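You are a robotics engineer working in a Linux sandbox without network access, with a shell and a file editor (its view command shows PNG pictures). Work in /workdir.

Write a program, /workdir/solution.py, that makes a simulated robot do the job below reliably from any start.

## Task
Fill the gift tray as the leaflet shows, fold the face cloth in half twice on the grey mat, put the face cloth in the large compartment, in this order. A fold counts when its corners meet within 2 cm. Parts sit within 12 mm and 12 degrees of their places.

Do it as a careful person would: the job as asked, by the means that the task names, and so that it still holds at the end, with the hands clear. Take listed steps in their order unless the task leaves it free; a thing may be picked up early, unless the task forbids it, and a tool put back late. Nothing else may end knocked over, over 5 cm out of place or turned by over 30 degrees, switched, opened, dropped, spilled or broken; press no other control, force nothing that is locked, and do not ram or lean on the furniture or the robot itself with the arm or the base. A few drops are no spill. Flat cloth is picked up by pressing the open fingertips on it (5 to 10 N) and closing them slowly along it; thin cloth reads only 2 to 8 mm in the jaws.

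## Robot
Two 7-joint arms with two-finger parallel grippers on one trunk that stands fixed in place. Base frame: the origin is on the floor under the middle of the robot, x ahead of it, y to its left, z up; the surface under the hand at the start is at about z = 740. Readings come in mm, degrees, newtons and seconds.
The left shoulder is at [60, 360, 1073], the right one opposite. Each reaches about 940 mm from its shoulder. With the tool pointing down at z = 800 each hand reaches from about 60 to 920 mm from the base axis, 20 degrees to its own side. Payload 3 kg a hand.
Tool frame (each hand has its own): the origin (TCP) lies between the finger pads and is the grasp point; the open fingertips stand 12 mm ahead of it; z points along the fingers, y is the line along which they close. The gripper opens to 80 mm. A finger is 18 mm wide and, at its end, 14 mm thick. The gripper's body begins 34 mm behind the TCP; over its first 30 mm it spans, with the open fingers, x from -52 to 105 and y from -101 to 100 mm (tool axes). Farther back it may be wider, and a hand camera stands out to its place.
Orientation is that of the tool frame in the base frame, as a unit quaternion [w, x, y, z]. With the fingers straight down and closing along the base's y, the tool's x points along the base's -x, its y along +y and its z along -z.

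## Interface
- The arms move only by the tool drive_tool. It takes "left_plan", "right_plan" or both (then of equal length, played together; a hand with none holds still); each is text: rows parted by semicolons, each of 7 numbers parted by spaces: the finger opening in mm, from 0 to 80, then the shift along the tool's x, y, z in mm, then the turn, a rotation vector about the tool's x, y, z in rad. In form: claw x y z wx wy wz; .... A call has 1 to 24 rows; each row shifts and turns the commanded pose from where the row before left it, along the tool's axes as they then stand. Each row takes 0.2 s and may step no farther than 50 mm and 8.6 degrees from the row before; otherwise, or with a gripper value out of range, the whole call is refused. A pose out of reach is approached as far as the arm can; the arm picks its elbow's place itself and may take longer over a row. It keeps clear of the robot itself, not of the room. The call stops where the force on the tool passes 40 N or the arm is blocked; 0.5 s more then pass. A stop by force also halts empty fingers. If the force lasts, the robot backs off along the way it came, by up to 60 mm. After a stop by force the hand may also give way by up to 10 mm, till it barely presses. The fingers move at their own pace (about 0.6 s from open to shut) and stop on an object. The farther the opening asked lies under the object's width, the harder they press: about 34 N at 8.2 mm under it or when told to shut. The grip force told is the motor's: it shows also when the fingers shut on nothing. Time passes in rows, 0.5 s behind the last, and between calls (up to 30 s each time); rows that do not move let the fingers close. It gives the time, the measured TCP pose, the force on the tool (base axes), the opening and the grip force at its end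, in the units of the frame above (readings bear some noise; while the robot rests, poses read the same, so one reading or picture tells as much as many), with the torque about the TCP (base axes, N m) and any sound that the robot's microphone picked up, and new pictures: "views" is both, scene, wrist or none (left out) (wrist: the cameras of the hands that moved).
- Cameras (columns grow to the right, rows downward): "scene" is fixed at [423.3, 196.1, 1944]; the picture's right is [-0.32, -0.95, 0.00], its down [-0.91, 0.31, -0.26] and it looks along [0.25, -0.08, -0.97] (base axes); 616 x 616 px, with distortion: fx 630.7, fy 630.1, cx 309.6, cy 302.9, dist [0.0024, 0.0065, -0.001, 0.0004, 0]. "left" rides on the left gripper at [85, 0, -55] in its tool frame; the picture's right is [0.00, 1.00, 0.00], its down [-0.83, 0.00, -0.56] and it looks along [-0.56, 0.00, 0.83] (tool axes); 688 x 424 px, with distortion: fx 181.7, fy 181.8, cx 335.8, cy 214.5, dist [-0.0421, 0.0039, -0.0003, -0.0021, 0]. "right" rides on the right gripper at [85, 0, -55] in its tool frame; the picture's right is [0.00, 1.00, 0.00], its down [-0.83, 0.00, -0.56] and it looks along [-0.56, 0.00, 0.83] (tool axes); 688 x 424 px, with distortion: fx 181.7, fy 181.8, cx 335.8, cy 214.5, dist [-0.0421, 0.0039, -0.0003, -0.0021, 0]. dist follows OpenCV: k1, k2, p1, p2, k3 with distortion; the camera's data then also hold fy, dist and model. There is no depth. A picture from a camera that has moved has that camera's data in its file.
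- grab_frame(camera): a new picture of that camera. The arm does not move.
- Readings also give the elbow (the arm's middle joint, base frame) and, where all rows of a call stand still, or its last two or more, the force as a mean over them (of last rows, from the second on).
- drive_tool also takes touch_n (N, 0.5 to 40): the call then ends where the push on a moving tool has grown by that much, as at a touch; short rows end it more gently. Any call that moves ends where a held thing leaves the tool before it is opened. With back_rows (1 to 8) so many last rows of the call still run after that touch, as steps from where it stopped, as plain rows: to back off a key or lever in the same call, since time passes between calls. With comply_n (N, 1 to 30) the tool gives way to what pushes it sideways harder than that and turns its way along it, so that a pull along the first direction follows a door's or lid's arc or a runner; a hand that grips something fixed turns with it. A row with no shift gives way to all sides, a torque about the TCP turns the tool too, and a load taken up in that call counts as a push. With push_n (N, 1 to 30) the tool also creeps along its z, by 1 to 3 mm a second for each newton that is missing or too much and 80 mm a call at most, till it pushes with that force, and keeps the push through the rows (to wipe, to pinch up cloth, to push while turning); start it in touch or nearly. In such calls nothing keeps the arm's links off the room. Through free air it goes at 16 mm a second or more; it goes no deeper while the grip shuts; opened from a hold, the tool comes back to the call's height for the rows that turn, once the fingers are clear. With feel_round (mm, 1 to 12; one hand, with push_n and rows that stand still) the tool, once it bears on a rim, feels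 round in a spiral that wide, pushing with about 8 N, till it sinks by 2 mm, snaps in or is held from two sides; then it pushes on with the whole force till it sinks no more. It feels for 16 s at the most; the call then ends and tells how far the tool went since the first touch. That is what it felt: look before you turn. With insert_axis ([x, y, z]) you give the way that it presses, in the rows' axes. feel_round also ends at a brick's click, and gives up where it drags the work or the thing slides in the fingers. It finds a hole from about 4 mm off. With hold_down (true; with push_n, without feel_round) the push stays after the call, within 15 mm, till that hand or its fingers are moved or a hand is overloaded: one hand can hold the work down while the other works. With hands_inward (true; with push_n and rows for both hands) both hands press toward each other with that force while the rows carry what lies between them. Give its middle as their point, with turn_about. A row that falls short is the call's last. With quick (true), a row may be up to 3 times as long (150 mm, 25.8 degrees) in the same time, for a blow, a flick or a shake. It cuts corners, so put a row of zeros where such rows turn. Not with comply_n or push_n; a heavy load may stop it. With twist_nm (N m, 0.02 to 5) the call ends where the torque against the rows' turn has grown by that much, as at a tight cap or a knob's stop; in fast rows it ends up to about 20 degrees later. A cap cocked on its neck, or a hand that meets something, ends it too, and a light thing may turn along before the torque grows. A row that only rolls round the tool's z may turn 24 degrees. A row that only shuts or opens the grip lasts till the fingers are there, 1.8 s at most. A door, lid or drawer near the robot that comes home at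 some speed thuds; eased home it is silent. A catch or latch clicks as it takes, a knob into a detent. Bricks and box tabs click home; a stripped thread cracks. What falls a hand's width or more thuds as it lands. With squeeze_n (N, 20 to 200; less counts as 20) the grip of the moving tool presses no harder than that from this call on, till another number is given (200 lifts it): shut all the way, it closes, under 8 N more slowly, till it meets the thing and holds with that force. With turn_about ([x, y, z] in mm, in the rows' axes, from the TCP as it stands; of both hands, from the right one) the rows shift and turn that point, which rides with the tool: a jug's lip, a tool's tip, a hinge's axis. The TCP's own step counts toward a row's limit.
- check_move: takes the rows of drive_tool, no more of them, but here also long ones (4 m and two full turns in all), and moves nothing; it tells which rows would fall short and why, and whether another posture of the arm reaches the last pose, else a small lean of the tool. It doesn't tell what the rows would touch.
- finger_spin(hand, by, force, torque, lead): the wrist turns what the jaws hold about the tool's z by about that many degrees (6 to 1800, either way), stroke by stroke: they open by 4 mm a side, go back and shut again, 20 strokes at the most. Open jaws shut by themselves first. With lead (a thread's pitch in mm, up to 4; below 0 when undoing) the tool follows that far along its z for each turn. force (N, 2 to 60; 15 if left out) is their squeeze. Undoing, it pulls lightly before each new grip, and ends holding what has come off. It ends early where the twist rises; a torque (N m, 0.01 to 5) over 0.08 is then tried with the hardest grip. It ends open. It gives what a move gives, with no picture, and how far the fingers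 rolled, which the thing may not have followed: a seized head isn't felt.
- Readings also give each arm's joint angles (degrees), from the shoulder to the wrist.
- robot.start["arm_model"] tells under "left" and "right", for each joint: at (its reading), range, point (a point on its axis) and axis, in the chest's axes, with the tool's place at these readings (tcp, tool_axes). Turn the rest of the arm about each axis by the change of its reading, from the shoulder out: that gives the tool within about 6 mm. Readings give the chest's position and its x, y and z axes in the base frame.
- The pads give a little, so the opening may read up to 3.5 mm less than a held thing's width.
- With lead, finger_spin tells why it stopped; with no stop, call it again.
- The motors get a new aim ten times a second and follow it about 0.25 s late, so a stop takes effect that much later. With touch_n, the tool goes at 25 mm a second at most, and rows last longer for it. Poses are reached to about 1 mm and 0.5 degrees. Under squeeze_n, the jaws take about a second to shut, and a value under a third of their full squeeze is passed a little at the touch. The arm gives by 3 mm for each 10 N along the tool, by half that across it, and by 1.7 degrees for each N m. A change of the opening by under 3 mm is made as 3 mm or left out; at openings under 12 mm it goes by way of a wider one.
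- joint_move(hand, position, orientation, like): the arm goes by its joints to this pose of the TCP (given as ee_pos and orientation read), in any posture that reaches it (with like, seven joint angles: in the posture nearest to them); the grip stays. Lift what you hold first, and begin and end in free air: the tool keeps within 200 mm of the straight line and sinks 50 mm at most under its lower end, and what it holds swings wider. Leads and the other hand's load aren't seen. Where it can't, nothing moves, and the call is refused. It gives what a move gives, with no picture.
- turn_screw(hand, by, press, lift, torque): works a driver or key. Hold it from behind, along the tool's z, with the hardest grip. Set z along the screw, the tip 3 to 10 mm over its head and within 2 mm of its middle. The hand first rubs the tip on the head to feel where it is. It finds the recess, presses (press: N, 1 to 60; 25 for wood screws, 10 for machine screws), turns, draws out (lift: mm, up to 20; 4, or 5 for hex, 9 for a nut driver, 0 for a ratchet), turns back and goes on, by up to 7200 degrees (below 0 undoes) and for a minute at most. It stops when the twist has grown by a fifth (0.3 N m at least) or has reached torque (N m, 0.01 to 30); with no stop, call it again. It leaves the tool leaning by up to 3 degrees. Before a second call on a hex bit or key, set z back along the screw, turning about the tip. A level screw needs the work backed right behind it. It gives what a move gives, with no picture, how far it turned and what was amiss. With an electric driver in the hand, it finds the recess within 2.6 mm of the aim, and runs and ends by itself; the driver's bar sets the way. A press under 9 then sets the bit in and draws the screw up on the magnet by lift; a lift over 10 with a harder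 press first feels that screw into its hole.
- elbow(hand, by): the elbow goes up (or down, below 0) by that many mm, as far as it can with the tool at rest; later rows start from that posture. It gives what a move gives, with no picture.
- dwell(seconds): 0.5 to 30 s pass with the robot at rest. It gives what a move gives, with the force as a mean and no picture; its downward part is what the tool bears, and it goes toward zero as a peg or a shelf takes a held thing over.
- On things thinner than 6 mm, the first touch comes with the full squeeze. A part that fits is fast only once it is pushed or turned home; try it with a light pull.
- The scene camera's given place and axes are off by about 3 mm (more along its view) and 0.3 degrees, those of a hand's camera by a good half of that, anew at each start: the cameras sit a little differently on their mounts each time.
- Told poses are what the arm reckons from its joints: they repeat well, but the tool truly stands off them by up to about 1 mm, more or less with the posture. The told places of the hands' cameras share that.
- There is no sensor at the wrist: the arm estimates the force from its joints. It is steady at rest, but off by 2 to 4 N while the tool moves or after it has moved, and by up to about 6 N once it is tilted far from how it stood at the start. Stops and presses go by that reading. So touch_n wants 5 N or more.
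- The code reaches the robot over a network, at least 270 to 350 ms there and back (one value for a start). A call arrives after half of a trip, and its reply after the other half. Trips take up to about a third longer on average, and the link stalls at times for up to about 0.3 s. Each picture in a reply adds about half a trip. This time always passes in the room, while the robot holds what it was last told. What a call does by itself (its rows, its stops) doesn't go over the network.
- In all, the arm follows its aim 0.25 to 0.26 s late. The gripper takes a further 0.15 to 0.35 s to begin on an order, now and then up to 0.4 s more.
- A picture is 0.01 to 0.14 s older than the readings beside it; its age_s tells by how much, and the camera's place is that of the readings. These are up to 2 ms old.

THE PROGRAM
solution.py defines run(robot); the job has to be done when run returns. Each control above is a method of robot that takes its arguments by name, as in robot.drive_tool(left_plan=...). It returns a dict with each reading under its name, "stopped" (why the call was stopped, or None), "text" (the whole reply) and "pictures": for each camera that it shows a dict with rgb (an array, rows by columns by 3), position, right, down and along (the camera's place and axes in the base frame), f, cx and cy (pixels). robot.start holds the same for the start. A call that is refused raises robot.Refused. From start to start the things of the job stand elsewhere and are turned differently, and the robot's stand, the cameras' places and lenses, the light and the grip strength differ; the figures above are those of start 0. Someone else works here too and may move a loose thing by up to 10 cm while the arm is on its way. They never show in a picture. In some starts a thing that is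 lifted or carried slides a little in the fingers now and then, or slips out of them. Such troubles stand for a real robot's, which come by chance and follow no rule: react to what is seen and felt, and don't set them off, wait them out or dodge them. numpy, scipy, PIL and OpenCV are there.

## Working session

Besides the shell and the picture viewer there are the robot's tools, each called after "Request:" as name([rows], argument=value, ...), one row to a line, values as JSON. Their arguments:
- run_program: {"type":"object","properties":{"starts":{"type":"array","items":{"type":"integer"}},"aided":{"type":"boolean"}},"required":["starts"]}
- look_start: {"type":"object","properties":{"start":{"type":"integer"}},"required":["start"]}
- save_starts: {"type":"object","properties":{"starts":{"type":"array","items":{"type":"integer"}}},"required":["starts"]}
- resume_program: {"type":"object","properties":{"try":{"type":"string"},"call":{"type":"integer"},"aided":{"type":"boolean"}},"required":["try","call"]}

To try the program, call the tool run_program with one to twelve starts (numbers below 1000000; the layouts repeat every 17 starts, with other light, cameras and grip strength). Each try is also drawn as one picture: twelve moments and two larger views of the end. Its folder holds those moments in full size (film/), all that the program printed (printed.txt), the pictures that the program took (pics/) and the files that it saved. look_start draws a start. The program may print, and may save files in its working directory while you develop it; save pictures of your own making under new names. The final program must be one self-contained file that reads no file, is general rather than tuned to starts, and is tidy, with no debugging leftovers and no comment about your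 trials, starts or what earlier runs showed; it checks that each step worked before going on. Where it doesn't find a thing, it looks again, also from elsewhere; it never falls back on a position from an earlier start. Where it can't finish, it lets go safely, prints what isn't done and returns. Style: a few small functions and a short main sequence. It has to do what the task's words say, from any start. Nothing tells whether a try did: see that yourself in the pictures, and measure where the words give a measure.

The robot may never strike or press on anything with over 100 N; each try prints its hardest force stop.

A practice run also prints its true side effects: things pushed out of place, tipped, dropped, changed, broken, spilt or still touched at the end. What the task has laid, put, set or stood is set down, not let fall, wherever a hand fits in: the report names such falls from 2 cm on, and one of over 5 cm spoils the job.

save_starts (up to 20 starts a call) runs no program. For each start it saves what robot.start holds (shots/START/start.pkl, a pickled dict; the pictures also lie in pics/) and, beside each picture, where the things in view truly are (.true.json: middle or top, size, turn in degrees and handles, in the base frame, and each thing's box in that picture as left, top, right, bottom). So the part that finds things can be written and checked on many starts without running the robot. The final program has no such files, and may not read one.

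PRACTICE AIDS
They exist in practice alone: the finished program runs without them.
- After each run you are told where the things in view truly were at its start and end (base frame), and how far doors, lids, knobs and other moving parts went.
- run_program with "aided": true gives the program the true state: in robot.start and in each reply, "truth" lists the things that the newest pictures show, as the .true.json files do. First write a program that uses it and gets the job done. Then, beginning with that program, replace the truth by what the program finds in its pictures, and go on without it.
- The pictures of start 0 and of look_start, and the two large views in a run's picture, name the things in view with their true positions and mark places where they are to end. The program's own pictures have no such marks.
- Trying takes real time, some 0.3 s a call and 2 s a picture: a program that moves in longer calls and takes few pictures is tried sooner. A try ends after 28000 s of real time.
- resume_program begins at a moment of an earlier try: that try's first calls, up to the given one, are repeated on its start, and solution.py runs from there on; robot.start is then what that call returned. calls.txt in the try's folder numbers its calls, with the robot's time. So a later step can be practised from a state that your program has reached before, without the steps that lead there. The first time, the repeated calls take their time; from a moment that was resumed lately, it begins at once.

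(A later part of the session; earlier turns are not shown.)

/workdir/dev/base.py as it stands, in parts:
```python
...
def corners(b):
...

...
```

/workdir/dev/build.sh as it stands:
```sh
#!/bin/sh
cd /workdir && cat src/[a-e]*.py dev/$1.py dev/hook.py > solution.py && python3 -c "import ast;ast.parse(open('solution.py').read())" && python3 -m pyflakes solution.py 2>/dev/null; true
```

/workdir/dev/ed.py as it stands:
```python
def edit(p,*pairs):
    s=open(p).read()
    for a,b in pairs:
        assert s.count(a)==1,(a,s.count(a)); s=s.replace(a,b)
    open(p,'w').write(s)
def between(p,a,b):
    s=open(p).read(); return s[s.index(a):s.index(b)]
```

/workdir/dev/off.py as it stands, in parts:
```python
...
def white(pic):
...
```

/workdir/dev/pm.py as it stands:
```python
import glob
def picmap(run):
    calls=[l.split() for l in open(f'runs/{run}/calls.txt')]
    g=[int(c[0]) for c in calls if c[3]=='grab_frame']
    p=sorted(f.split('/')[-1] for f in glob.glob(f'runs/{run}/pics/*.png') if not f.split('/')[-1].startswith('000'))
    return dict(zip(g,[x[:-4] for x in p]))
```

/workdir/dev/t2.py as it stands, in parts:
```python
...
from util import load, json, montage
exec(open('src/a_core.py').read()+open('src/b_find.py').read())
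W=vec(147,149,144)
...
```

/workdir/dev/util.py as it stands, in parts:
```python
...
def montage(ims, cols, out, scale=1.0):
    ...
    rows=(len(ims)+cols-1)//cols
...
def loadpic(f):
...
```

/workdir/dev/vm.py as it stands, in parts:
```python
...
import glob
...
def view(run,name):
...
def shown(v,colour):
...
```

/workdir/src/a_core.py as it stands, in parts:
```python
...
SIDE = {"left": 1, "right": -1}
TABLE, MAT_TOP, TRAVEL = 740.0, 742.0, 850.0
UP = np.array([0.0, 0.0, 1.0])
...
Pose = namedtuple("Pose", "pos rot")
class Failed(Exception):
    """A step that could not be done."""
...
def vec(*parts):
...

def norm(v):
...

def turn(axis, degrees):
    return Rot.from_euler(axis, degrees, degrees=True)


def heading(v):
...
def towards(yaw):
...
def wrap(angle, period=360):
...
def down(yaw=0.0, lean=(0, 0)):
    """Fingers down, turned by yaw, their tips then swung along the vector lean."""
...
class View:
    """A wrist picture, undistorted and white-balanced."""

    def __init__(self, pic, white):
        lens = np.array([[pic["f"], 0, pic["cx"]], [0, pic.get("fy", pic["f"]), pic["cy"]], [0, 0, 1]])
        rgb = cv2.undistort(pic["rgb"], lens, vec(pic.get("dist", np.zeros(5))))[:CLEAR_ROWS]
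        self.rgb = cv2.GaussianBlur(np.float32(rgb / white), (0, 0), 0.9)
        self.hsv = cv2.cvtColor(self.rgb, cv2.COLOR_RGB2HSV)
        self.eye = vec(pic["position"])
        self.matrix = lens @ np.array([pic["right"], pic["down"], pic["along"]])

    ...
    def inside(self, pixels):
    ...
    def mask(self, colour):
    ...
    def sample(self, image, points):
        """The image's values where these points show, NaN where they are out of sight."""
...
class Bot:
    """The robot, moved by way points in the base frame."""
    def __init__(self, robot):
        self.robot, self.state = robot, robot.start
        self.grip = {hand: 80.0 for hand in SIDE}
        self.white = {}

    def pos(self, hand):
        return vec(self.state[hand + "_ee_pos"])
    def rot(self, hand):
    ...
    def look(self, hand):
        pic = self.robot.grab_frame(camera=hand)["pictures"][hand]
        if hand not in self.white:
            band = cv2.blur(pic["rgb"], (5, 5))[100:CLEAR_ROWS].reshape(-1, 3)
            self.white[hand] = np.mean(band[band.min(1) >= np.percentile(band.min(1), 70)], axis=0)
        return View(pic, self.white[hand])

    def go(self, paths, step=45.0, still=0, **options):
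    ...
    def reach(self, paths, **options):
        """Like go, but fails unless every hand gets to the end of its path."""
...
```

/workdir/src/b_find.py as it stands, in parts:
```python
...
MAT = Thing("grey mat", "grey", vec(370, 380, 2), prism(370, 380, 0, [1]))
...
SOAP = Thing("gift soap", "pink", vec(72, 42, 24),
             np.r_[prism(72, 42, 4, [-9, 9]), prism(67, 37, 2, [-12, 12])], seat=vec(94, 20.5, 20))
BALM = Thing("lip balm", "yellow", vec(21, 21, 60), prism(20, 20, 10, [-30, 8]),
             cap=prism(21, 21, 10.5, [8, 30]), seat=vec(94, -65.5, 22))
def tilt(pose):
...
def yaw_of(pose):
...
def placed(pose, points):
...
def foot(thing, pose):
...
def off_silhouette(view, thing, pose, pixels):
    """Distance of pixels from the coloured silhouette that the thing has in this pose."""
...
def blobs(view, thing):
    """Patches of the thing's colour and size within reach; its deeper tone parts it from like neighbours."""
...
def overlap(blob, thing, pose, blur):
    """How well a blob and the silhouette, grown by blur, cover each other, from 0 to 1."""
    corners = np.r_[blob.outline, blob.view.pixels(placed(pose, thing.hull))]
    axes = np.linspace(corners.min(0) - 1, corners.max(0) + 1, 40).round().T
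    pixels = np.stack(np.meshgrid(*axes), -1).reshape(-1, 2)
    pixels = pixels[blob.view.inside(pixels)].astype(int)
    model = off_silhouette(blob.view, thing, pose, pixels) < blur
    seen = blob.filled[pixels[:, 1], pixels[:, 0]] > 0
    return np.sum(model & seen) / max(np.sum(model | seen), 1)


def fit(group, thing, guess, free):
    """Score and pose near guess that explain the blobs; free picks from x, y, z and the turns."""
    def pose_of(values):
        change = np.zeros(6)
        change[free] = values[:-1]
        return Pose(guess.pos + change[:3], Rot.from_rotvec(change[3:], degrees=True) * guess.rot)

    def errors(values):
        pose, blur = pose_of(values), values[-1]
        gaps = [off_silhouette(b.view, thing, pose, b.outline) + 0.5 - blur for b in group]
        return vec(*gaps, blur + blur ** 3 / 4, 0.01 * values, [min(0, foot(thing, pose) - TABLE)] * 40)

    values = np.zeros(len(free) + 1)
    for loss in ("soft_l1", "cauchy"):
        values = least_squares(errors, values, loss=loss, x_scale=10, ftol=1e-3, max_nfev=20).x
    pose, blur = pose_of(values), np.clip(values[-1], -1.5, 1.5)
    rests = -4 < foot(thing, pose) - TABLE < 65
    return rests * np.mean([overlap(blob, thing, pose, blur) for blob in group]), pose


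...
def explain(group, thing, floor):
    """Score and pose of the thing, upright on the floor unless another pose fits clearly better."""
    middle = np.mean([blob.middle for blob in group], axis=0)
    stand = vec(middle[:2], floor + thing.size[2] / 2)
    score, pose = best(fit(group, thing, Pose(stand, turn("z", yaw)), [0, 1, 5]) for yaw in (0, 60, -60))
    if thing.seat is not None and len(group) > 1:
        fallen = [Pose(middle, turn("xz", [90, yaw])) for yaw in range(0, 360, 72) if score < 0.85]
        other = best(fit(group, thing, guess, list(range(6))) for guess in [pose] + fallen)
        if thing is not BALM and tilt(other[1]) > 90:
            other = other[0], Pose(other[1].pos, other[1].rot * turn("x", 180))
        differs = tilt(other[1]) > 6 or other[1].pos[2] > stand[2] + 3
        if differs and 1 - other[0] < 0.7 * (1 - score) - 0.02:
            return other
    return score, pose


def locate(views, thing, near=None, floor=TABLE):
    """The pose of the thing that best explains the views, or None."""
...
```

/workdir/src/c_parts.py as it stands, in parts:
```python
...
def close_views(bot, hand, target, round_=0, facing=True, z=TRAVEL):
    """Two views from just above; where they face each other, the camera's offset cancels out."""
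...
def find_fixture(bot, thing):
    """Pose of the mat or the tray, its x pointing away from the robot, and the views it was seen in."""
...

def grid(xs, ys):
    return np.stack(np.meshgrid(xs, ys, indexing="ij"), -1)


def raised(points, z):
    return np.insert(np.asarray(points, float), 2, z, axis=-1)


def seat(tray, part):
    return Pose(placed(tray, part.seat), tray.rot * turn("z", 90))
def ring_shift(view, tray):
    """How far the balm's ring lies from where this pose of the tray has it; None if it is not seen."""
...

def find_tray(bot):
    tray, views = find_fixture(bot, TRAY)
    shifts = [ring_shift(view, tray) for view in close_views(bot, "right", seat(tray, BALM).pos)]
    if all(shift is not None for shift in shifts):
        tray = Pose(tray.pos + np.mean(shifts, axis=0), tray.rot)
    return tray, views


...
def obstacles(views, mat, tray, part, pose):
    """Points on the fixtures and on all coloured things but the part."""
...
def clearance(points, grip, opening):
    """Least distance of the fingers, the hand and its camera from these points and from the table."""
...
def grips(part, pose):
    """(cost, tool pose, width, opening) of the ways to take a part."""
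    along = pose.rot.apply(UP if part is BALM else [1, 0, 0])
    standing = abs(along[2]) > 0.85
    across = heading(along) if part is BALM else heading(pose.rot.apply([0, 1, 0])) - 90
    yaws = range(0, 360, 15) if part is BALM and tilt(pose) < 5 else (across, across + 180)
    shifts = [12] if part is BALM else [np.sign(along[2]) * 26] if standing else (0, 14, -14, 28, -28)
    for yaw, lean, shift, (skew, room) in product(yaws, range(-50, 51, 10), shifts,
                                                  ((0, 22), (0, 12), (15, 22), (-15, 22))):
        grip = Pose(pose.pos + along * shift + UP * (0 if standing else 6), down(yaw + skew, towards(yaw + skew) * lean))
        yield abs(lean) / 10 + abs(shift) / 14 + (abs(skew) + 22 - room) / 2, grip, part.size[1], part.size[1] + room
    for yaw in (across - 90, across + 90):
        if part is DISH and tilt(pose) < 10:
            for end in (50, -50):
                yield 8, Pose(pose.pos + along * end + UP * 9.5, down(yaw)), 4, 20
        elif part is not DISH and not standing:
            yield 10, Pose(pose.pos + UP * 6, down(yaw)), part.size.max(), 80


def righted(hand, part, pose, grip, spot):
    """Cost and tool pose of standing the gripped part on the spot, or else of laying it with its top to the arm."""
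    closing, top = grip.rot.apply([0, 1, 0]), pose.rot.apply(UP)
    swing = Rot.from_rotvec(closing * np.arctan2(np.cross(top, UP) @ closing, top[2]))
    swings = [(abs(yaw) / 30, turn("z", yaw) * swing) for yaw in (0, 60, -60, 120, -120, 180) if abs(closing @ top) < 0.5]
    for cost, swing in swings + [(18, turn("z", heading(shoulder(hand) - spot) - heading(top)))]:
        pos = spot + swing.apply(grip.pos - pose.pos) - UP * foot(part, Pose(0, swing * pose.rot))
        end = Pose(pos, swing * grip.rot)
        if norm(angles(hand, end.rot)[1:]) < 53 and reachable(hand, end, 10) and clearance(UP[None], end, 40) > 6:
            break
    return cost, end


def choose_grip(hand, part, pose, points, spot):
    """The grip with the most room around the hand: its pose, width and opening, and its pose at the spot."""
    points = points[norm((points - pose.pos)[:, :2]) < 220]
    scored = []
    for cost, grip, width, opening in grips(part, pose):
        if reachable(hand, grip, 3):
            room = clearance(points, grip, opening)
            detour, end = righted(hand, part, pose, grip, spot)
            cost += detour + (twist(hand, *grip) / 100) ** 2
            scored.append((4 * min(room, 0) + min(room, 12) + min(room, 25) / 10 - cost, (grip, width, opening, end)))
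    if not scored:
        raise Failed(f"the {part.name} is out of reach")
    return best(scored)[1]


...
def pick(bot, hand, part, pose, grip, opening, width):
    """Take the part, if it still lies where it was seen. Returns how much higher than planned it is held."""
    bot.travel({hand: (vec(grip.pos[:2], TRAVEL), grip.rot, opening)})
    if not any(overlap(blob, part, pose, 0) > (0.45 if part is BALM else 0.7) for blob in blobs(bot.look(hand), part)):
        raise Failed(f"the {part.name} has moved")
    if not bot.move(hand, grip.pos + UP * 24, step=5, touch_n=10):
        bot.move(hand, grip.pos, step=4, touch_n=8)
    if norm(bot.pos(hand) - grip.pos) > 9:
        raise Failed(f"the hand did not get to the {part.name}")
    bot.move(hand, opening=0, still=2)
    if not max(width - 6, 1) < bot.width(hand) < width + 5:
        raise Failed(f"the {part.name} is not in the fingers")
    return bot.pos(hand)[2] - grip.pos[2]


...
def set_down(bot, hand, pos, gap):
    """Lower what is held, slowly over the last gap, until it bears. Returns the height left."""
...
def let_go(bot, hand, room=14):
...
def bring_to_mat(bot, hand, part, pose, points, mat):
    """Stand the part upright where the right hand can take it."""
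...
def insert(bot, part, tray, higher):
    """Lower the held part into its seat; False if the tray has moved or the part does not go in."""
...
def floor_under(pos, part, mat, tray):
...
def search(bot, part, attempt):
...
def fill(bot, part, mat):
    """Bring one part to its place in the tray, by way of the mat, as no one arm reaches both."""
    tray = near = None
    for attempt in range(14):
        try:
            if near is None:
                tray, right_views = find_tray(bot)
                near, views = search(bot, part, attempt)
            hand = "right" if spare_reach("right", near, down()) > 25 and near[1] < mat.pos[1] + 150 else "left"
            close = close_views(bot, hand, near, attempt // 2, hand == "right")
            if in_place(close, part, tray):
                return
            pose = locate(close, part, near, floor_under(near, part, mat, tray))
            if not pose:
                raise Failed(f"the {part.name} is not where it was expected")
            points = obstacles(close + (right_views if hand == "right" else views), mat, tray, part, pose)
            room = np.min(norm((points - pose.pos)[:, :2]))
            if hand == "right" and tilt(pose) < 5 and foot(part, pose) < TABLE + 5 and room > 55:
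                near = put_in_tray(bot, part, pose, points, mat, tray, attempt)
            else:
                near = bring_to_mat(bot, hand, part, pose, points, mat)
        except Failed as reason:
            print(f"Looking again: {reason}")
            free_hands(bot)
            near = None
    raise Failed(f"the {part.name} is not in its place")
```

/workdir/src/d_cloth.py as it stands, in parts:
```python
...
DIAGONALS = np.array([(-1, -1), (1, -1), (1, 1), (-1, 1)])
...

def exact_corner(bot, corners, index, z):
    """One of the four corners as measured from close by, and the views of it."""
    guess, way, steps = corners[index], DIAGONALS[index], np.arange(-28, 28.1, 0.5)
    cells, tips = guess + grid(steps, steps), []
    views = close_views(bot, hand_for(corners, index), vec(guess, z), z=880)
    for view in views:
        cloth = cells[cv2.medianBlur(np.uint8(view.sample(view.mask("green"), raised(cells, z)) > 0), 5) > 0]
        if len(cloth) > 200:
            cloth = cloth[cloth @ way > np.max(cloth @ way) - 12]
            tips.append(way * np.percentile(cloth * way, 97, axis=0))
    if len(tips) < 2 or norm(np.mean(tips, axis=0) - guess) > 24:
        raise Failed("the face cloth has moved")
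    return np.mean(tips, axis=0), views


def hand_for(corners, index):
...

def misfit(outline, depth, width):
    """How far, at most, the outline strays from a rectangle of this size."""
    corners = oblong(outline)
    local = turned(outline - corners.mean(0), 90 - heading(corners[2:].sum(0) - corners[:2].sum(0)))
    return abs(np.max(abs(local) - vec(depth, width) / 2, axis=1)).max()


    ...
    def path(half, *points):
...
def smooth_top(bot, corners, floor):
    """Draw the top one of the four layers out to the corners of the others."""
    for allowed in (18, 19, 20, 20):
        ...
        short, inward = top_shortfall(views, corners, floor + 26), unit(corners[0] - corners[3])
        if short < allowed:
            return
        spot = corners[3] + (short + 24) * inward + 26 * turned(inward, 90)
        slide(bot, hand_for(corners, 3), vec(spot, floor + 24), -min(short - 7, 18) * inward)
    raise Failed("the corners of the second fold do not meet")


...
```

```bash
cd /workdir; cat > /tmp/t.py <<'EOF'
import sys; sys.path.insert(0,'dev')
exec(open('dev/vm.py').read().split("if __name__")[0])
from pm import picmap
np.set_printoptions(precision=1,suppress=True)
run='033_start107'; m=picmap(run)
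for cs in ((109,112),(114,),(121,123),(139,142),(144,),(154,),(157,),(159,),(161,163),(178,181),(183,),(209,212),(224,227)):
    vs=[view(run,m[c]) for c in cs]
    p=locate(vs,SOAP,None,742)
    print(cs, vs[-1].eye, p and (p.pos,round(yaw_of(p)),round(tilt(p))))
montage([loadpic(f'runs/{run}/pics/{m[c]}')['rgb'][:330,100:590] for c in (144,154,157,159,161,178)],3,'/tmp/a.png')
EOF
python3 /tmp/t.py
```

```text
(109, 112) [660.6 151.4 903.8] (array([575.4, 159.5, 756.8]), -73, 7)
(114,) [600.2  78.3 904.8] (array([575. , 161.5, 754. ]), 107, 0)Traceback (most recent call last):
  File "/tmp/t.py", line 7, in <module>
    vs=[view(run,m[c]) for c in cs]
                 ~^^^
KeyError: 121
```

View /tmp/a.png

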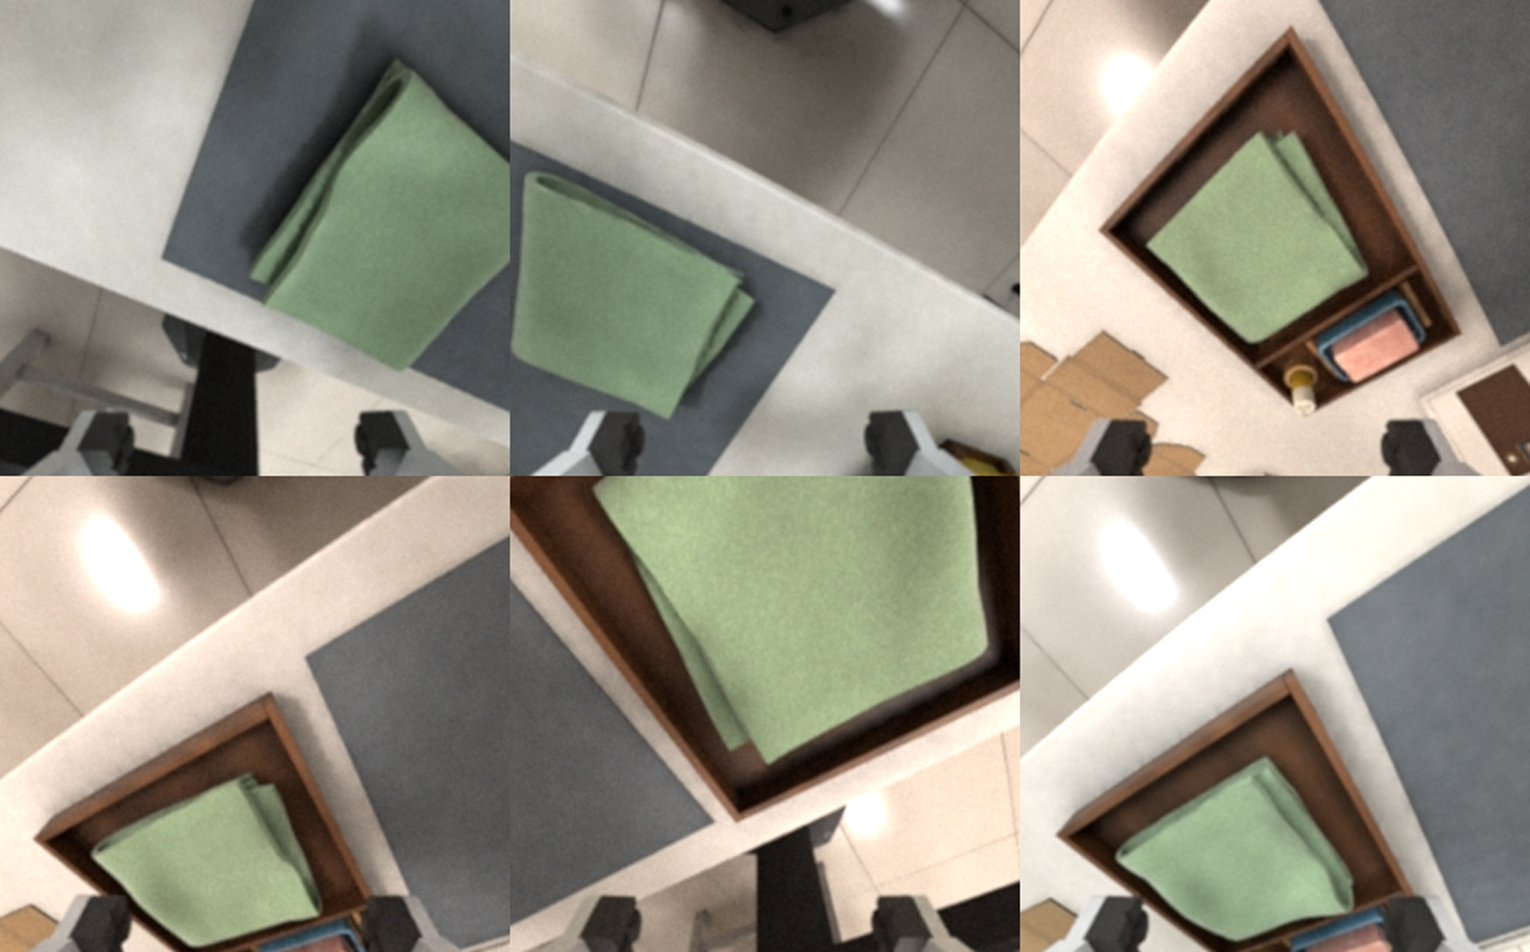

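```bash
cd /workdir; sed -i 's/(121,123)/(122,124)/' /tmp/t.py; python3 /tmp/t.py
```

```text
(109, 112) [660.6 151.4 903.8] (array([575.4, 159.5, 756.8]), -73, 7)
(114,) [600.2  78.3 904.8] (array([575. , 161.5, 754. ]), 107, 0)
(122, 124) [ 469.6 -169.7 1087.5] (array([579.1,  67. , 754. ]), -72, 0)
(139, 142) [650.6 112.6 905.1] (array([577.8,  66. , 757.9]), -73, 17)
(144,) [578.   65.4 946.8] (array([579.6,  67.1, 754. ]), 107, 0)
(154,) [ 534.3 -112.6  905.7] (array([615.8, -28.1, 754. ]), 55, 0)
(157,) [692.  -50.  905.1] (array([584. , -39.6, 754. ]), 12, 0)
(159,) [ 674.6 -114.5  855.7] None
(161, 163) [ 470.6 -169.4 1086.4] (array([615.8, -22.5, 754. ]), 61, 0)
(178, 181) [ 651.  -142.   905.5] (array([604.5, -46.6, 798.1]), -65, 41)
(183,) [ 632.8 -127.   905. ] (array([593. , -10.7, 754. ]), -64, 0)
(209, 212) [ 669.4 -135.6  905.4] (array([607.6, -45.5, 797.8]), -67, 39)
(224, 227) [535.  -48.6 905.7] (array([613.7, -76.8, 754. ]), 113, 0)
```

View /tmp/a.png

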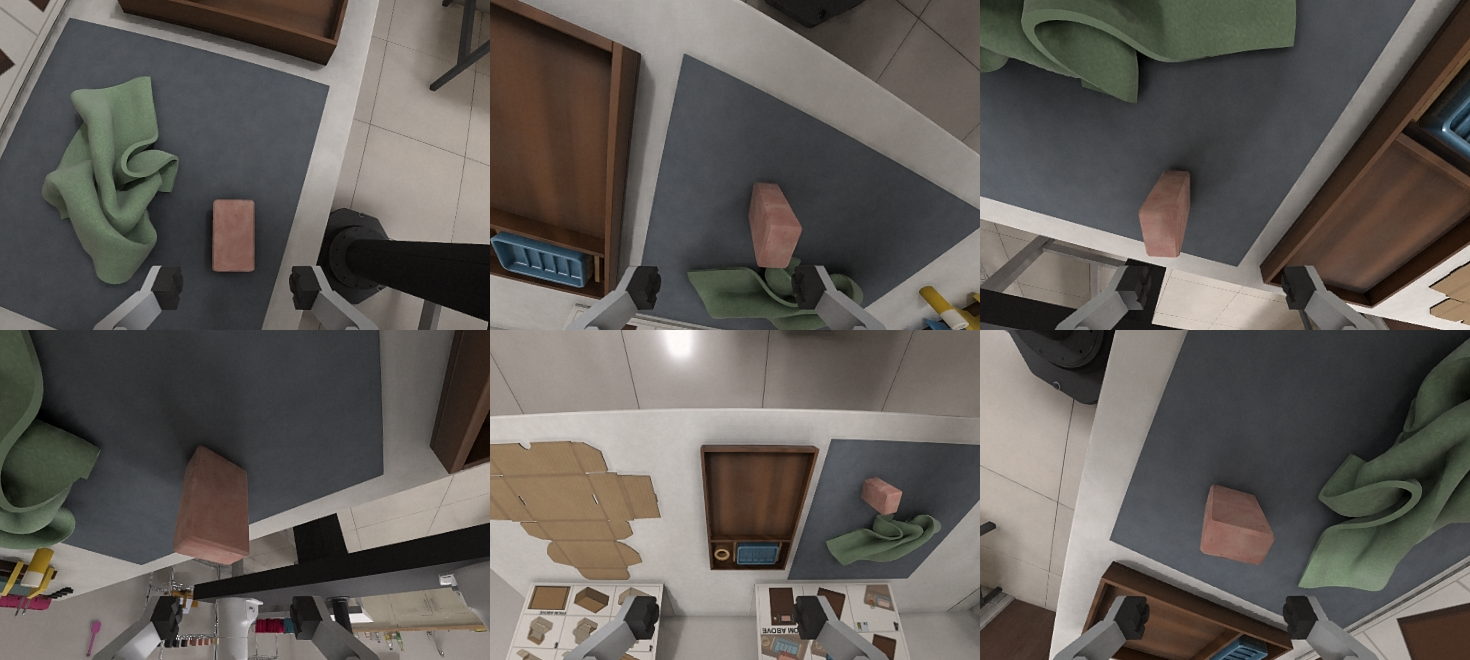

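```bash
cd /workdir; cat > /tmp/t.py <<'EOF'
import sys; sys.path.insert(0,'dev')
exec(open('dev/vm.py').read().split("if __name__")[0])
from pm import picmap
run='033_start107'; m=picmap(run)
montage([shown(view(run,m[c]),'pink')[100:250,250:430] for c in (109,112,139,142,154,157,178,181)],4,'/tmp/b.png',2.2)
EOF
python3 /tmp/t.py
```

```text
(no output)
```

View /tmp/b.png

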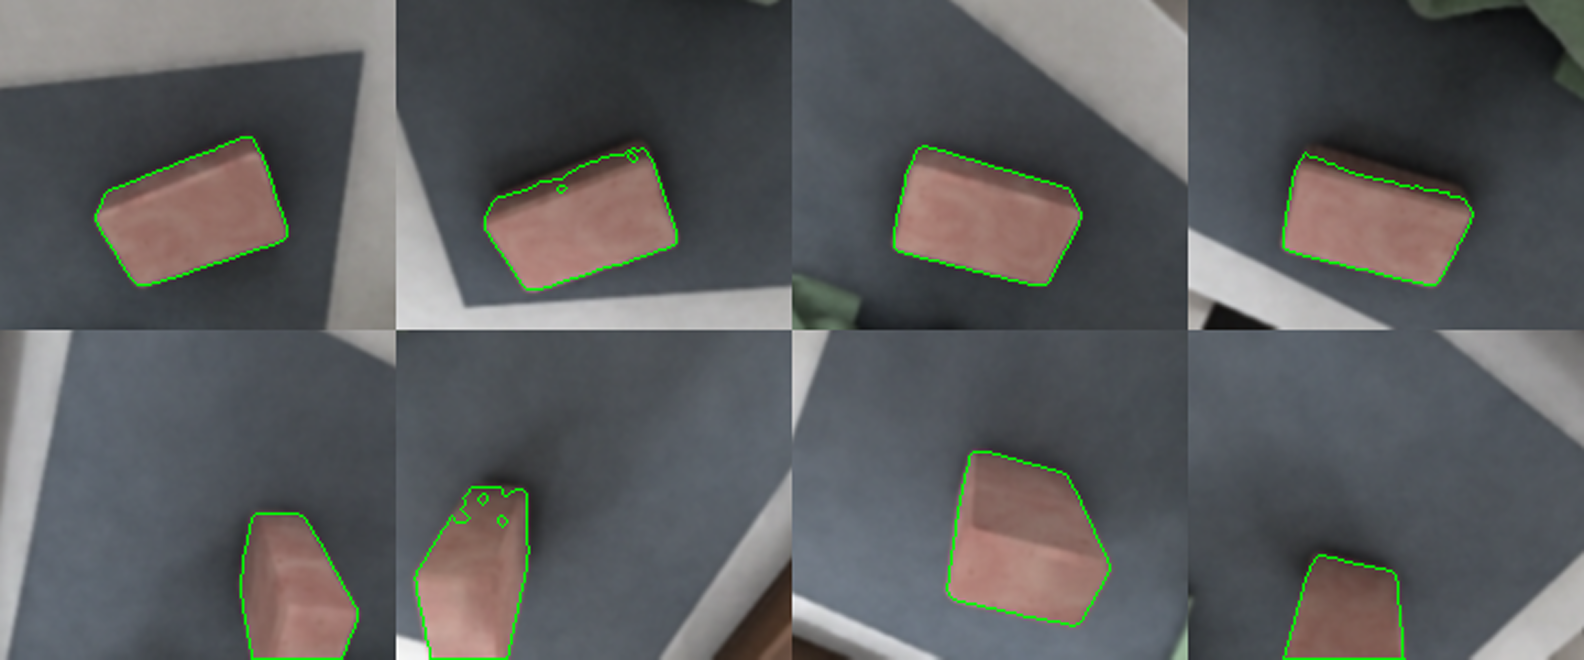

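```bash
cd /workdir; cat > /tmp/e.py <<'EOF'
import sys; sys.path.insert(0,'dev')
from ed import *
edit('src/a_core.py',
("""        self.white = {}
""","""        self.white = {}
        self.mount = {hand: np.zeros(3) for hand in SIDE}  # how far each camera sits from its told place
"""),
("""        return View(pic, self.white[hand])
""","""        return View(pic, self.white[hand], self.rot(hand).apply(self.mount[hand]))
"""),
("def __init__(self, pic, white):","def __init__(self, pic, white, offset=0):"),
("""vec(pic["position"])""","""vec(pic["position"]) + offset"""))
edit('src/b_find.py',
("""        fallen = [Pose(middle, turn("xz", [90, yaw])) for yaw in range(0, 360, 72) if score < 0.85]
""","""        fallen = [Pose(middle, turn(axes, [90, yaw]))
                  for axes, yaw in product(("xz", "yz"), (0, 120, 240)) if score < 0.85]
"""))
edit('src/c_parts.py',
("""def find_tray(bot):
""",'''def find_tray(bot):
    """The tray's exact pose. Two facing views of its ring also tell how the camera sits on the hand."""
'''),
("""    if all(shift is not None for shift in shifts):
        tray = Pose(tray.pos + np.mean(shifts, axis=0), tray.rot)
""","""    if all(shift is not None for shift in shifts) and norm(shifts[0] - shifts[1]) < 14:
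        tray = Pose(tray.pos + np.mean(shifts, axis=0), tray.rot)
        bot.mount["right"] += bot.rot("right").inv().apply(shifts[0] - shifts[1]) / 2
"""),
("(0.45 if part is BALM else 0.7)","(0.35 if part is BALM else 0.62)"),
("""            pose = locate(close, part, near, floor_under(near, part, mat, tray))
""","""            floor = floor_under(near, part, mat, tray)
            pose = locate(close, part, near, floor)
"""),
("""            room = np.min(norm((points - pose.pos)[:, :2]))
            if hand == "right" and tilt(pose) < 5 and foot(part, pose) < TABLE + 5 and room > 55:
""","""            alone = np.min(norm((points - pose.pos)[:, :2])) > 55
            if hand == "right" and alone and tilt(pose) < 25:  # with nothing to lean on, it stands level
                pose = Pose(vec(pose.pos[:2], floor + part.size[2] / 2), pose.rot)
"""))
edit('src/d_cloth.py',
('''def exact_corner(bot, corners, index, z):
    """One of the four corners as measured from close by, and the views of it."""
    guess, way, steps = corners[index], DIAGONALS[index], np.arange(-28, 28.1, 0.5)
    cells, tips = guess + grid(steps, steps), []
    views = close_views(bot, hand_for(corners, index), vec(guess, z), z=880)
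    for view in views:
        cloth = cells[cv2.medianBlur(np.uint8(view.sample(view.mask("green"), raised(cells, z)) > 0), 5) > 0]
        if len(cloth) > 200:
            cloth = cloth[cloth @ way > np.max(cloth @ way) - 12]
            tips.append(way * np.percentile(cloth * way, 97, axis=0))
    if len(tips) < 2 or norm(np.mean(tips, axis=0) - guess) > 24:
        raise Failed("the face cloth has moved")
    return np.mean(tips, axis=0), views
''','''def tip_of(view, corners, index, z):
    """Points of the cloth's tip at this corner, measured from the corner outward."""
    steps = np.arange(-28, 28.1, 0.5)
    cells = grid(steps, steps)
    green = view.sample(view.mask("green"), raised(corners[index] + cells * DIAGONALS[index], z)) > 0
    cloth = cells[cv2.medianBlur(np.uint8(green), 5) > 0]
    if len(cloth) < 200:
        raise Failed("the face cloth has moved")
    return cloth[cloth.sum(1) > cloth.sum(1).max() - 12]


def exact_corner(bot, corners, index, z):
    """One of the four corners as measured from close by, and the views of it."""
    views = close_views(bot, hand_for(corners, index), vec(corners[index], z), z=880)
    offset = np.mean([np.percentile(tip_of(view, corners, index, z), 97, axis=0) for view in views], axis=0)
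    if norm(offset) > 24:
        raise Failed("the face cloth has moved")
    return corners[index] + offset * DIAGONALS[index], views
'''),
('''def misfit(outline''','''def notch(views, corners, z):
    """The size of the step that the layers' corners make where they lie side by side."""
    tips = [tip_of(view, corners, 3, z) for view in views]
    return np.mean([tip.max(0).sum() - tip.sum(1).max() for tip in tips])


def misfit(outline'''),
("""        if short < allowed:
            return
""","""        if short < allowed:
            if np.hypot(short, notch(views, corners, floor + 13)) < 21.5:
                return
            break
"""))
EOF
python3 /tmp/e.py; cat > /tmp/t.py <<'EOF'
import sys,time; sys.path.insert(0,'dev')
exec(open('dev/vm.py').read().split("if __name__")[0])
from pm import picmap
np.set_printoptions(precision=1,suppress=True)
run='033_start107'; m=picmap(run)
for cs in ((109,112),(139,142),(154,157),(161,163),(178,181),(209,212),(224,227)):
    vs=[view(run,m[c]) for c in cs]; t=time.time()
    p=locate(vs,SOAP,vec(600,0,750) if cs[0]>120 else None,742)
    print(cs, p and (p.pos,round(yaw_of(p)),round(tilt(p)),p.rot.apply([1,0,0])),round(time.time()-t,1))
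# calibration check
for run,tp in (('034_start109',(625,-325,754)),('034_start111',(625,-325,754))):
    m=picmap(run); tray=Pose(vec(tp),turn('z',0)); ks=sorted(m)
    def R(c):
        p=loadpic(f'runs/{run}/pics/{m[c]}'); T=np.array([[0,1,0],[-.83,0,-.56],[-.56,0,.83]])
        return Rot.from_matrix(np.array([p['right'],p['down'],p['along']]).T@T)
    s=[ring_shift(view(run,m[c]),tray) for c in ks[4:6]]
    mount=R(ks[5]).inv().apply(s[0]-s[1])/2
    for cs in ((92,95),(106,109)):
        vs=[view(run,m[c]) for c in cs]
        for v,c in zip(vs,cs): v.eye=v.eye+R(c).apply(mount)
        p=locate(vs,SOAP,None,742); print(run,mount,p.pos,round(tilt(p)))
EOF
python3 /tmp/t.py
```

```text
(109, 112) (array([575.4, 159.5, 756.8]), -73, 7, array([ 0.3, -1. , -0. ])) 0.1
(139, 142) (array([577.8,  66. , 757.9]), -73, 17, array([ 0.3, -1. , -0. ])) 0.1
(154, 157) (array([604.1, -45.4, 780. ]), 175, 90, array([-0.,  0., -1.])) 0.5
(161, 163) (array([603.7, -44.2, 778.3]), 38, 89, array([ 0.,  0., -1.])) 0.3
(178, 181) (array([604.3, -44.7, 779.2]), 48, 90, array([ 0.,  0., -1.])) 0.6
(209, 212) (array([605.2, -44.7, 779.4]), 146, 89, array([-0.,  0., -1.])) 0.6
(224, 227) (array([613.7, -76.8, 754. ]), 113, 0, array([-0.4,  0.9,  0. ])) 0.1
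034_start109 [ 2.6  2.  -0. ] [ 564.8 -123.5  754. ] 0
034_start109 [ 2.6  2.  -0. ] [ 567.9 -125.   754. ] 0
034_start111 [ 1.7  0.  -0. ] [628.  118.2 754. ] 0
034_start111 [ 1.7  0.  -0. ] [628.1 119.2 754. ] 0
```

```bash
cd /workdir; cat > /tmp/e.py <<'EOF'
import sys; sys.path.insert(0,'dev')
from ed import *
edit('src/c_parts.py',
("""    along = pose.rot.apply(UP if part is BALM else [1, 0, 0])
    standing = abs(along[2]) > 0.85
    across = heading(along) if part is BALM else heading(pose.rot.apply([0, 1, 0])) - 90
""","""    along, aside = pose.rot.apply([UP if part is BALM else [1, 0, 0], [0, 1, 0]])
    standing, on_side = abs(along[2]) > 0.85, part is not BALM and abs(aside[2]) > 0.85
    across = heading(along) if part is BALM or on_side else heading(aside) - 90
    width = part.size[2 if on_side else 1]
"""),
("grip, part.size[1], part.size[1] + room","grip, width, width + room"),
("""            yield 10, Pose(pose.pos + UP * 6, down(yaw)), part.size.max(), 80
""","""            for lean in (45, -45) if on_side else (0,):
                yield 10, Pose(pose.pos + UP * 6, down(yaw, towards(yaw) * lean)), part.size.max(), 80
"""))
EOF
python3 /tmp/e.py; cat dev/m_parts.py; echo ----; cat dev/m_cloth.py; cat > dev/m_x.py <<'EOF'


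def run(robot):
    bot = Bot(robot)
    mat, _ = find_fixture(bot, MAT)
    tray, rv = find_tray(bot)
    near, views = search(bot, SOAP, 0)
    close = close_views(bot, "right", near)
    pose = locate(close, SOAP, near, MAT_TOP)
    points = obstacles(close + rv, mat, tray, SOAP, pose)
    near = bring_to_mat(bot, "right", SOAP, pose, points, mat)
    pose = locate(close_views(bot, "right", near), SOAP, near, MAT_TOP)
    print("After righting", pose.pos, tilt(pose))
    yaw = wrap(yaw_of(pose) + 90, 180)
    grip = Pose(pose.pos + UP * 5, down(yaw, towards(yaw) * -40))
    pick(bot, "right", SOAP, pose, grip, 80, 72)
    bot.reach({"right": [(grip.pos + UP * 40,), (grip.pos + UP * 40, down(yaw, towards(yaw) * 50))]})
    set_down(bot, "right", grip.pos + UP * 3, 20)
    let_go(bot, "right")
    bot.look("right")
    print("On side", TRUTH["gift soap"]["centre"], TRUTH["gift soap"]["tilt"])
    fill(bot, SOAP, mat)
    print("Done")
EOF
dev/build.sh m_x
```

```text
def run(robot):
    bot = Bot(robot)
    mat, _ = find_fixture(bot, MAT)
    for part in (DISH, SOAP, BALM):
        fill(bot, part, mat)
    for hand, other in (("right", "left"), ("left", "right")):
        bot.park(other)
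        bot.travel({hand: (vec(mat.pos[0] + 30, mat.pos[1] + SIDE[hand] * 70, 960), down(0, (-5, 0)), 80)})
        bot.look(hand)
----

P = {}
def run(robot):
    bot = Bot(robot)
    P["lean"] = 0 if int(TRUTH["soap dish"]["centre"][0]) in (870, 788, 617, 806) else 20; print("P", P)
    mat, views = find_fixture(bot, MAT)
    fold_and_stow(bot, mat)
```

Request:
resume_program(try="033_start107", call=152, aided=true)

```text
start 107: the program ran to its end; ended at 398 s after 29 calls; force stops 1, the hardest at 49 N; side effects: none; picture: runs/035_start107/film.png
truly, at the start (base frame, mm): soap dish middle [756.0, 278.0, 752.0], turned -27.0 degrees; gift soap middle [552.0, 339.0, 752.0], turned -72.0 degrees; lip balm stick middle [653.0, 291.0, 770.0], turned 4.0 degrees; face cloth middle [719.0, 53.0, 763.0], its own corners [[731.0, 113.0, 749.0], [664.0, 43.0, 745.0], [739.0, -88.0, 745.0], [775.0, 110.0, 745.0]], 32% lying open; grey mat top [705.0, 40.0, 742.0], turned -90.0 degrees; large compartment top [628.0, -275.0, 746.0], turned -90.0 degrees; gift tray middle [675.0, -275.0, 754.0], turned -90.0 degrees; side wall middle [627.0, 482.0, 768.0], turned -90.0 degrees; side wall middle [672.0, 482.0, 768.0], turned -90.0 degrees; long divider middle [717.0, 482.0, 768.0], turned -90.0 degrees; board holder middle [695.0, 482.0, 749.0], turned -90.0 degrees; long divider middle [762.0, 482.0, 768.0], turned -90.0 degrees
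truly, at the end (base frame, mm): soap dish middle [766.0, -256.0, 758.0], turned -90.0 degrees; gift soap middle [605.0, -44.0, 778.0], turned -70.0 degrees; lip balm stick middle [653.0, 291.0, 770.0], turned 4.0 degrees; face cloth middle [719.0, 53.0, 763.0], its own corners [[731.0, 113.0, 749.0], [664.0, 43.0, 745.0], [739.0, -88.0, 745.0], [775.0, 110.0, 745.0]], 32% lying open; grey mat top [705.0, 40.0, 742.0], turned -90.0 degrees; large compartment top [628.0, -275.0, 746.0], turned -90.0 degrees; side wall middle [627.0, 482.0, 768.0], turned -90.0 degrees; side wall middle [672.0, 482.0, 768.0], turned -90.0 degrees; gift tray middle [675.0, -275.0, 754.0], turned -90.0 degrees; long divider middle [717.0, 482.0, 768.0], turned -90.0 degrees; board holder middle [695.0, 482.0, 749.0], turned -90.0 degrees; long divider middle [762.0, 482.0, 768.0], turned -90.0 degrees; thumb nut middle [545.0, 645.0, 748.0], turned -90.0 degrees; gift tray leaflet middle [999.0, -35.0, 873.0], turned -90.0 degrees; slab mould base middle [695.0, 750.0, 784.0], turned -90.0 degrees; clamp bar middle [830.0, 750.0, 746.0], turned -90.0 degrees
truly, parts that move: brown mailer left inner wall turns from 90 (shut) to 0 (open) degrees: -0 at the start, -0 to -0 on the way, -0 at the end; brown mailer left wall top turns from 90 (shut) to 0 (open) degrees: -0 at the start, -0 to -0 on the way, -0 at the end; brown mailer left outer wall turns from 90 (shut) to 0 (open) degrees: -0 at the start, -0 to -0 on the way, -0 at the end; brown mailer left back ear turns from 90 (shut) to 0 (open) degrees: 0 at the start, 0 to 0 on the way, 0 at the end; brown mailer left lid wing turns from 90 (shut) to 0 (open) degrees: 0 at the start, 0 to 0 on the way, 0 at the end; brown mailer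 left front ear turns from 90 (shut) to 0 (open) degrees: -0 at the start, -0 to -0 on the way, -0 at the end; brown mailer front wall turns from 90 (shut) to 0 (open) degrees: 0 at the start, 0 to 0 on the way, 0 at the end; brown mailer back wall turns from 90 (shut) to 0 (open) degrees: -0 at the start, -0 to -0 on the way, -0 at the end
CRASH Traceback (most recent call last):
REAL 391
```

```bash
cd /workdir; tail -24 runs/035_start107/log.txt | cut -c1-210
```

```text
 #23 look right 
 #24 t384 r374 r[603.2 -44.8 851. ] a[140   0   0] F[0 0 2] w80.0 j38,-32   
 #25 t386 r376 r[603.3 -44.7 851.2] a[160   0   0] F[-1  0  1] w80.0 j41,-36   
 #26 look right 
  > locate gift soap [604.2 -44.5 778.3] yaw 171 tilt 90 ERR [-0.8 -0.5  0.3] -28.7 (0.8s)
  > locate lip balm [651.  290.5 770. ] yaw -65 tilt 0 ERR [-2.  -0.5  0. ] 21.1 (0.2s)
  > choose_grip [604.4 -44.5 804.3] [-71.   13.  -37.8] op 64.0 clear 5 end [ 622.1 -106.2  754. ] [-71.  -16.2  47.1] (0.2s)
  > route [[604.0, -44.0, 864.0], [613.0, -75.0, 864.0], [622.0, -106.0, 864.0]] (0.0s)
 #27 t394 r385 r[603.7 -44.5 851.1] a[  4   9 -26] F[-1  2  2] w68.0 j4,-34   
 #28 t397 r388 r[603.1 -44.8 851.6] a[-71  13 -37] F[0 0 3] w65.0 j-37,-12   
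 #29 look right 
CRASH Traceback (most recent call last):
  File "solution.py", line 1198, in run
    try: _run(_Spy(robot))
         ~~~~^^^^^^^^^^^^^
  File "solution.py", line 1135, in run
    near = bring_to_mat(bot, "right", SOAP, pose, points, mat)
  File "solution.py", line 620, in bring_to_mat
    pick(bot, hand, part, pose, grip, opening, width)
    ~~~~^^^^^^^^^^^^^^^^^^^^^^^^^^^^^^^^^^^^^^^^^^^^^
  File "solution.py", line 574, in pick
    raise Failed(f"the {part.name} has moved")
<run_path>.Failed: the gift soap has moved
```

```bash
cd /workdir; cat > /tmp/e.py <<'EOF'
import sys; sys.path.insert(0,'dev')
from ed import *
edit('src/b_find.py',
('''def fit(group''','''def shows(view, thing, pose, share):
    """Whether the thing's colour fills this share of the silhouette that it has in this pose."""
    corners = view.pixels(placed(pose, thing.hull))
    pixels = grid(*np.linspace(corners.min(0), corners.max(0), 30).round().T).reshape(-1, 2)
    u, v = pixels[view.inside(pixels) & (off_silhouette(view, thing, pose, pixels) < 0)].astype(int).T
    return view.mask(thing.colour)[v, u].sum() >= share * len(u)


def fit(group'''),
("""    axes = np.linspace(corners.min(0) - 1, corners.max(0) + 1, 40).round().T
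    pixels = np.stack(np.meshgrid(*axes), -1).reshape(-1, 2)
""","""    pixels = grid(*np.linspace(corners.min(0) - 1, corners.max(0) + 1, 40).round().T).reshape(-1, 2)
"""))
G='''def grid(xs, ys):
    return np.stack(np.meshgrid(xs, ys, indexing="ij"), -1)


def raised(points, z):
    return np.insert(np.asarray(points, float), 2, z, axis=-1)


'''
edit('src/c_parts.py',(G,""),
("any(overlap(blob, part, pose, 0) > (0.35 if part is BALM else 0.62) for blob in blobs(bot.look(hand), part))","shows(bot.look(hand), part, pose, 0.5 if part is BALM else 0.72)"))
edit('src/a_core.py',("def turn(axis",G+"def turn(axis"))
EOF
python3 /tmp/e.py; dev/build.sh m_x
```

```text
(no output)
```

Request:
resume_program(try="033_start107", call=152, aided=true)

```text
start 107: the program ran to its end; ended at 1019 s after 292 calls; force stops 0; side effects: none; picture: runs/036_start107/film.png
truly, at the start (base frame, mm): soap dish middle [756.0, 278.0, 752.0], turned -27.0 degrees; gift soap middle [552.0, 339.0, 752.0], turned -72.0 degrees; lip balm stick middle [653.0, 291.0, 770.0], turned 4.0 degrees; face cloth middle [719.0, 53.0, 763.0], its own corners [[731.0, 113.0, 749.0], [664.0, 43.0, 745.0], [739.0, -88.0, 745.0], [775.0, 110.0, 745.0]], 32% lying open; grey mat top [705.0, 40.0, 742.0], turned -90.0 degrees; large compartment top [628.0, -275.0, 746.0], turned -90.0 degrees; gift tray middle [675.0, -275.0, 754.0], turned -90.0 degrees; side wall middle [627.0, 482.0, 768.0], turned -90.0 degrees; side wall middle [672.0, 482.0, 768.0], turned -90.0 degrees; long divider middle [717.0, 482.0, 768.0], turned -90.0 degrees; board holder middle [695.0, 482.0, 749.0], turned -90.0 degrees; long divider middle [762.0, 482.0, 768.0], turned -90.0 degrees
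truly, at the end (base frame, mm): soap dish middle [767.0, -257.0, 758.0], turned -90.0 degrees; gift soap middle [613.0, -82.0, 763.0], turned -63.0 degrees; lip balm stick middle [653.0, 291.0, 770.0], turned 4.0 degrees; face cloth middle [719.0, 53.0, 763.0], its own corners [[731.0, 113.0, 749.0], [664.0, 43.0, 745.0], [739.0, -88.0, 745.0], [775.0, 110.0, 745.0]], 32% lying open; grey mat top [705.0, 40.0, 742.0], turned -90.0 degrees; large compartment top [629.0, -277.0, 746.0], turned -90.0 degrees; gift tray middle [676.0, -276.0, 754.0], turned -90.0 degrees; side wall middle [627.0, 482.0, 768.0], turned -90.0 degrees; side wall middle [672.0, 482.0, 768.0], turned -90.0 degrees; long divider middle [717.0, 482.0, 768.0], turned -90.0 degrees; board holder middle [695.0, 482.0, 749.0], turned -90.0 degrees; long divider middle [762.0, 482.0, 768.0], turned -90.0 degrees; thumb nut middle [545.0, 645.0, 748.0], turned -90.0 degrees; gift tray leaflet middle [999.0, -35.0, 873.0], turned -90.0 degrees; slab mould base middle [695.0, 750.0, 784.0], turned -90.0 degrees; brown mailer left inner wall middle [630.0, -504.0, 741.0], turned to -0.0 degrees (shut 90.0, open 0.0)
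truly, parts that move: brown mailer left inner wall turns from 90 (shut) to 0 (open) degrees: -0 at the start, -0 to -0 on the way, -0 at the end; brown mailer left wall top turns from 90 (shut) to 0 (open) degrees: -0 at the start, -0 to -0 on the way, -0 at the end; brown mailer left front ear turns from 90 (shut) to 0 (open) degrees: -0 at the start, -0 to -0 on the way, -0 at the end; brown mailer left outer wall turns from 90 (shut) to 0 (open) degrees: -0 at the start, -0 to -0 on the way, -0 at the end; brown mailer left back ear turns from 90 (shut) to 0 (open) degrees: 0 at the start, 0 to 0 on the way, 0 at the end; brown mailer left lid wing turns from 90 (shut) to 0 (open) degrees: 0 at the start, 0 to 0 on the way, 0 at the end; brown mailer front wall turns from 90 (shut) to 0 (open) degrees: 0 at the start, 0 to 0 on the way, 0 at the end; brown mailer back wall turns from 90 (shut) to 0 (open) degrees: -0 at the start, -0 to -0 on the way, -0 at the end
After righting [611.9 -80.8 754. ] 0.0
On side [616.0, -79.0, 763.0] 90
CRASH Traceback (most recent call last):
REAL 737
```

```bash
cd /workdir; grep -A8 -m1 "> choose_grip" runs/036_start107/log.txt | cut -c1-170;  grep -A11 -m1 "> choose_grip" runs/036_start107/log.txt | tail -3| cut -c1-170; sed -n '/^On side/,$p' runs/036_start107/log.txt | grep -E "locate gift soap|choose_grip|set_down" | head -8 | cut -c1-170
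```

```text
  > choose_grip [604.2 -44.4 804.8] [-71.4  12.7 -37.9] op 64.0 clear 6 end [ 621.9 -105.8  754. ] [-71.4 -15.9  47.3] (0.1s)
  > route [[604.0, -44.0, 865.0], [613.0, -75.0, 865.0], [622.0, -106.0, 865.0]] (0.0s)
 #27 t393 r67 r[603.7 -44.8 849.9] a[  4   9 -26] F[0 1 2] w68.0 j4,-34   
 #28 t397 r71 r[603.9 -44.5 850.2] a[-72  13 -38] F[-1  0  2] w65.0 j-38,-11   
 #29 look right 
 #30 t399 r75 r[604.6 -44.8 828.5] a[-72  13 -38] F[0 2 3] w65.0 j-44,-2   
 #31 t401 r76 r[604.2 -44.9 804.8] a[-72  13 -38] F[0 1 1] w65.0 j-50,8   
 #32 t404 r79 r[604.3 -44.5 804.9] a[-72  13 -38] F[-1  1  4] w41.7 j-50,8   gift soap ([604, -44, 778], 20, 90)
 #33 t408 r86 r[ 621.8 -104.5  865.6] a[-71 -16  47] F[-2  0 -1] w41.7 j-19,67   gift soap ([613, -79, 865], 109, 179)
 #34 t410 r89 r[ 621.7 -105.9  775. ] a[-71 -16  46] F[-2  3  4] w41.7 j-17,71   gift soap ([613, -80, 775], 109, 179)
 #35 t412 r91 r[ 622.3 -106.5  774.5] a[-71 -16  46] F[ 0  2 -1] w41.7 j-17,71  stopped in row 3 (right hand): touch  soap dish ([767, -257, 758], -90, 0) gift soap ([614
  > set_down 20.5 (0.0s)
  > locate gift soap None (0.1s)
  > locate gift soap [615.  -78.3 764.5] yaw 109 tilt 89 ERR [-1.   0.7  1.5] 0.2 (0.4s)
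  > locate gift soap [614.8 -79.1 764.1] yaw 109 tilt 89 ERR [-1.2 -0.1  1.1] -0.4 (0.9s)
  > choose_grip [ 623.8 -105.6  769.8] [108.6  -6.4  19. ] op 46.0 clear 8 end [ 626.  -106.3  769.1] [116.7  -9.   17.9] (0.5s)
  > set_down 0.9 (0.0s)
  > locate gift soap [613.  -82.  764.6] yaw -64 tilt 88 ERR [-1.   0.   1.6] 0.2 (0.6s)
  > choose_grip [613.  -82.  770.6] [116.2  -0.    0. ] op 46.0 clear 4 end [613.4 -81.3 769.2] [116.7  -0.    0. ] (0.4s)
  > set_down 2.8 (0.0s)
```

```bash
cd /workdir; cat > /tmp/e.py <<'EOF'
import sys; sys.path.insert(0,'dev')
from ed import *
edit('src/c_parts.py',
("""            for lean in (45, -45) if on_side else (0,):
                yield 10, Pose(pose.pos + UP * 6, down""","""            for lean, up in ((40, 14), (-40, 14)) if on_side else ((0, 6),):
                yield 10, Pose(pose.pos + UP * up, down"""),
("def righted(hand, part, pose, grip, spot):","def righted(hand, part, pose, grip, spot, points):"),
("""clearance(UP[None], end, 40) > 6:
            break
    return cost, end
""","""clearance(points, end, 40) > 6:
            return cost, end
    return 99, end
"""),
("""    points = points[norm((points - pose.pos)[:, :2]) < 220]
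    scored = []
""","""    here, there = (points[norm((points - pos)[:, :2]) < 220] for pos in (pose.pos, spot))
    scored = []
"""),
("room = clearance(points, grip, opening)","room = clearance(here, grip, opening)"),
("righted(hand, part, pose, grip, spot)\n","righted(hand, part, pose, grip, spot, there)\n"),
("swings + [(18, turn","swings + [(18 if part is BALM else 30, turn"))
EOF
python3 /tmp/e.py; dev/build.sh m_x
```

```text
(no output)
```

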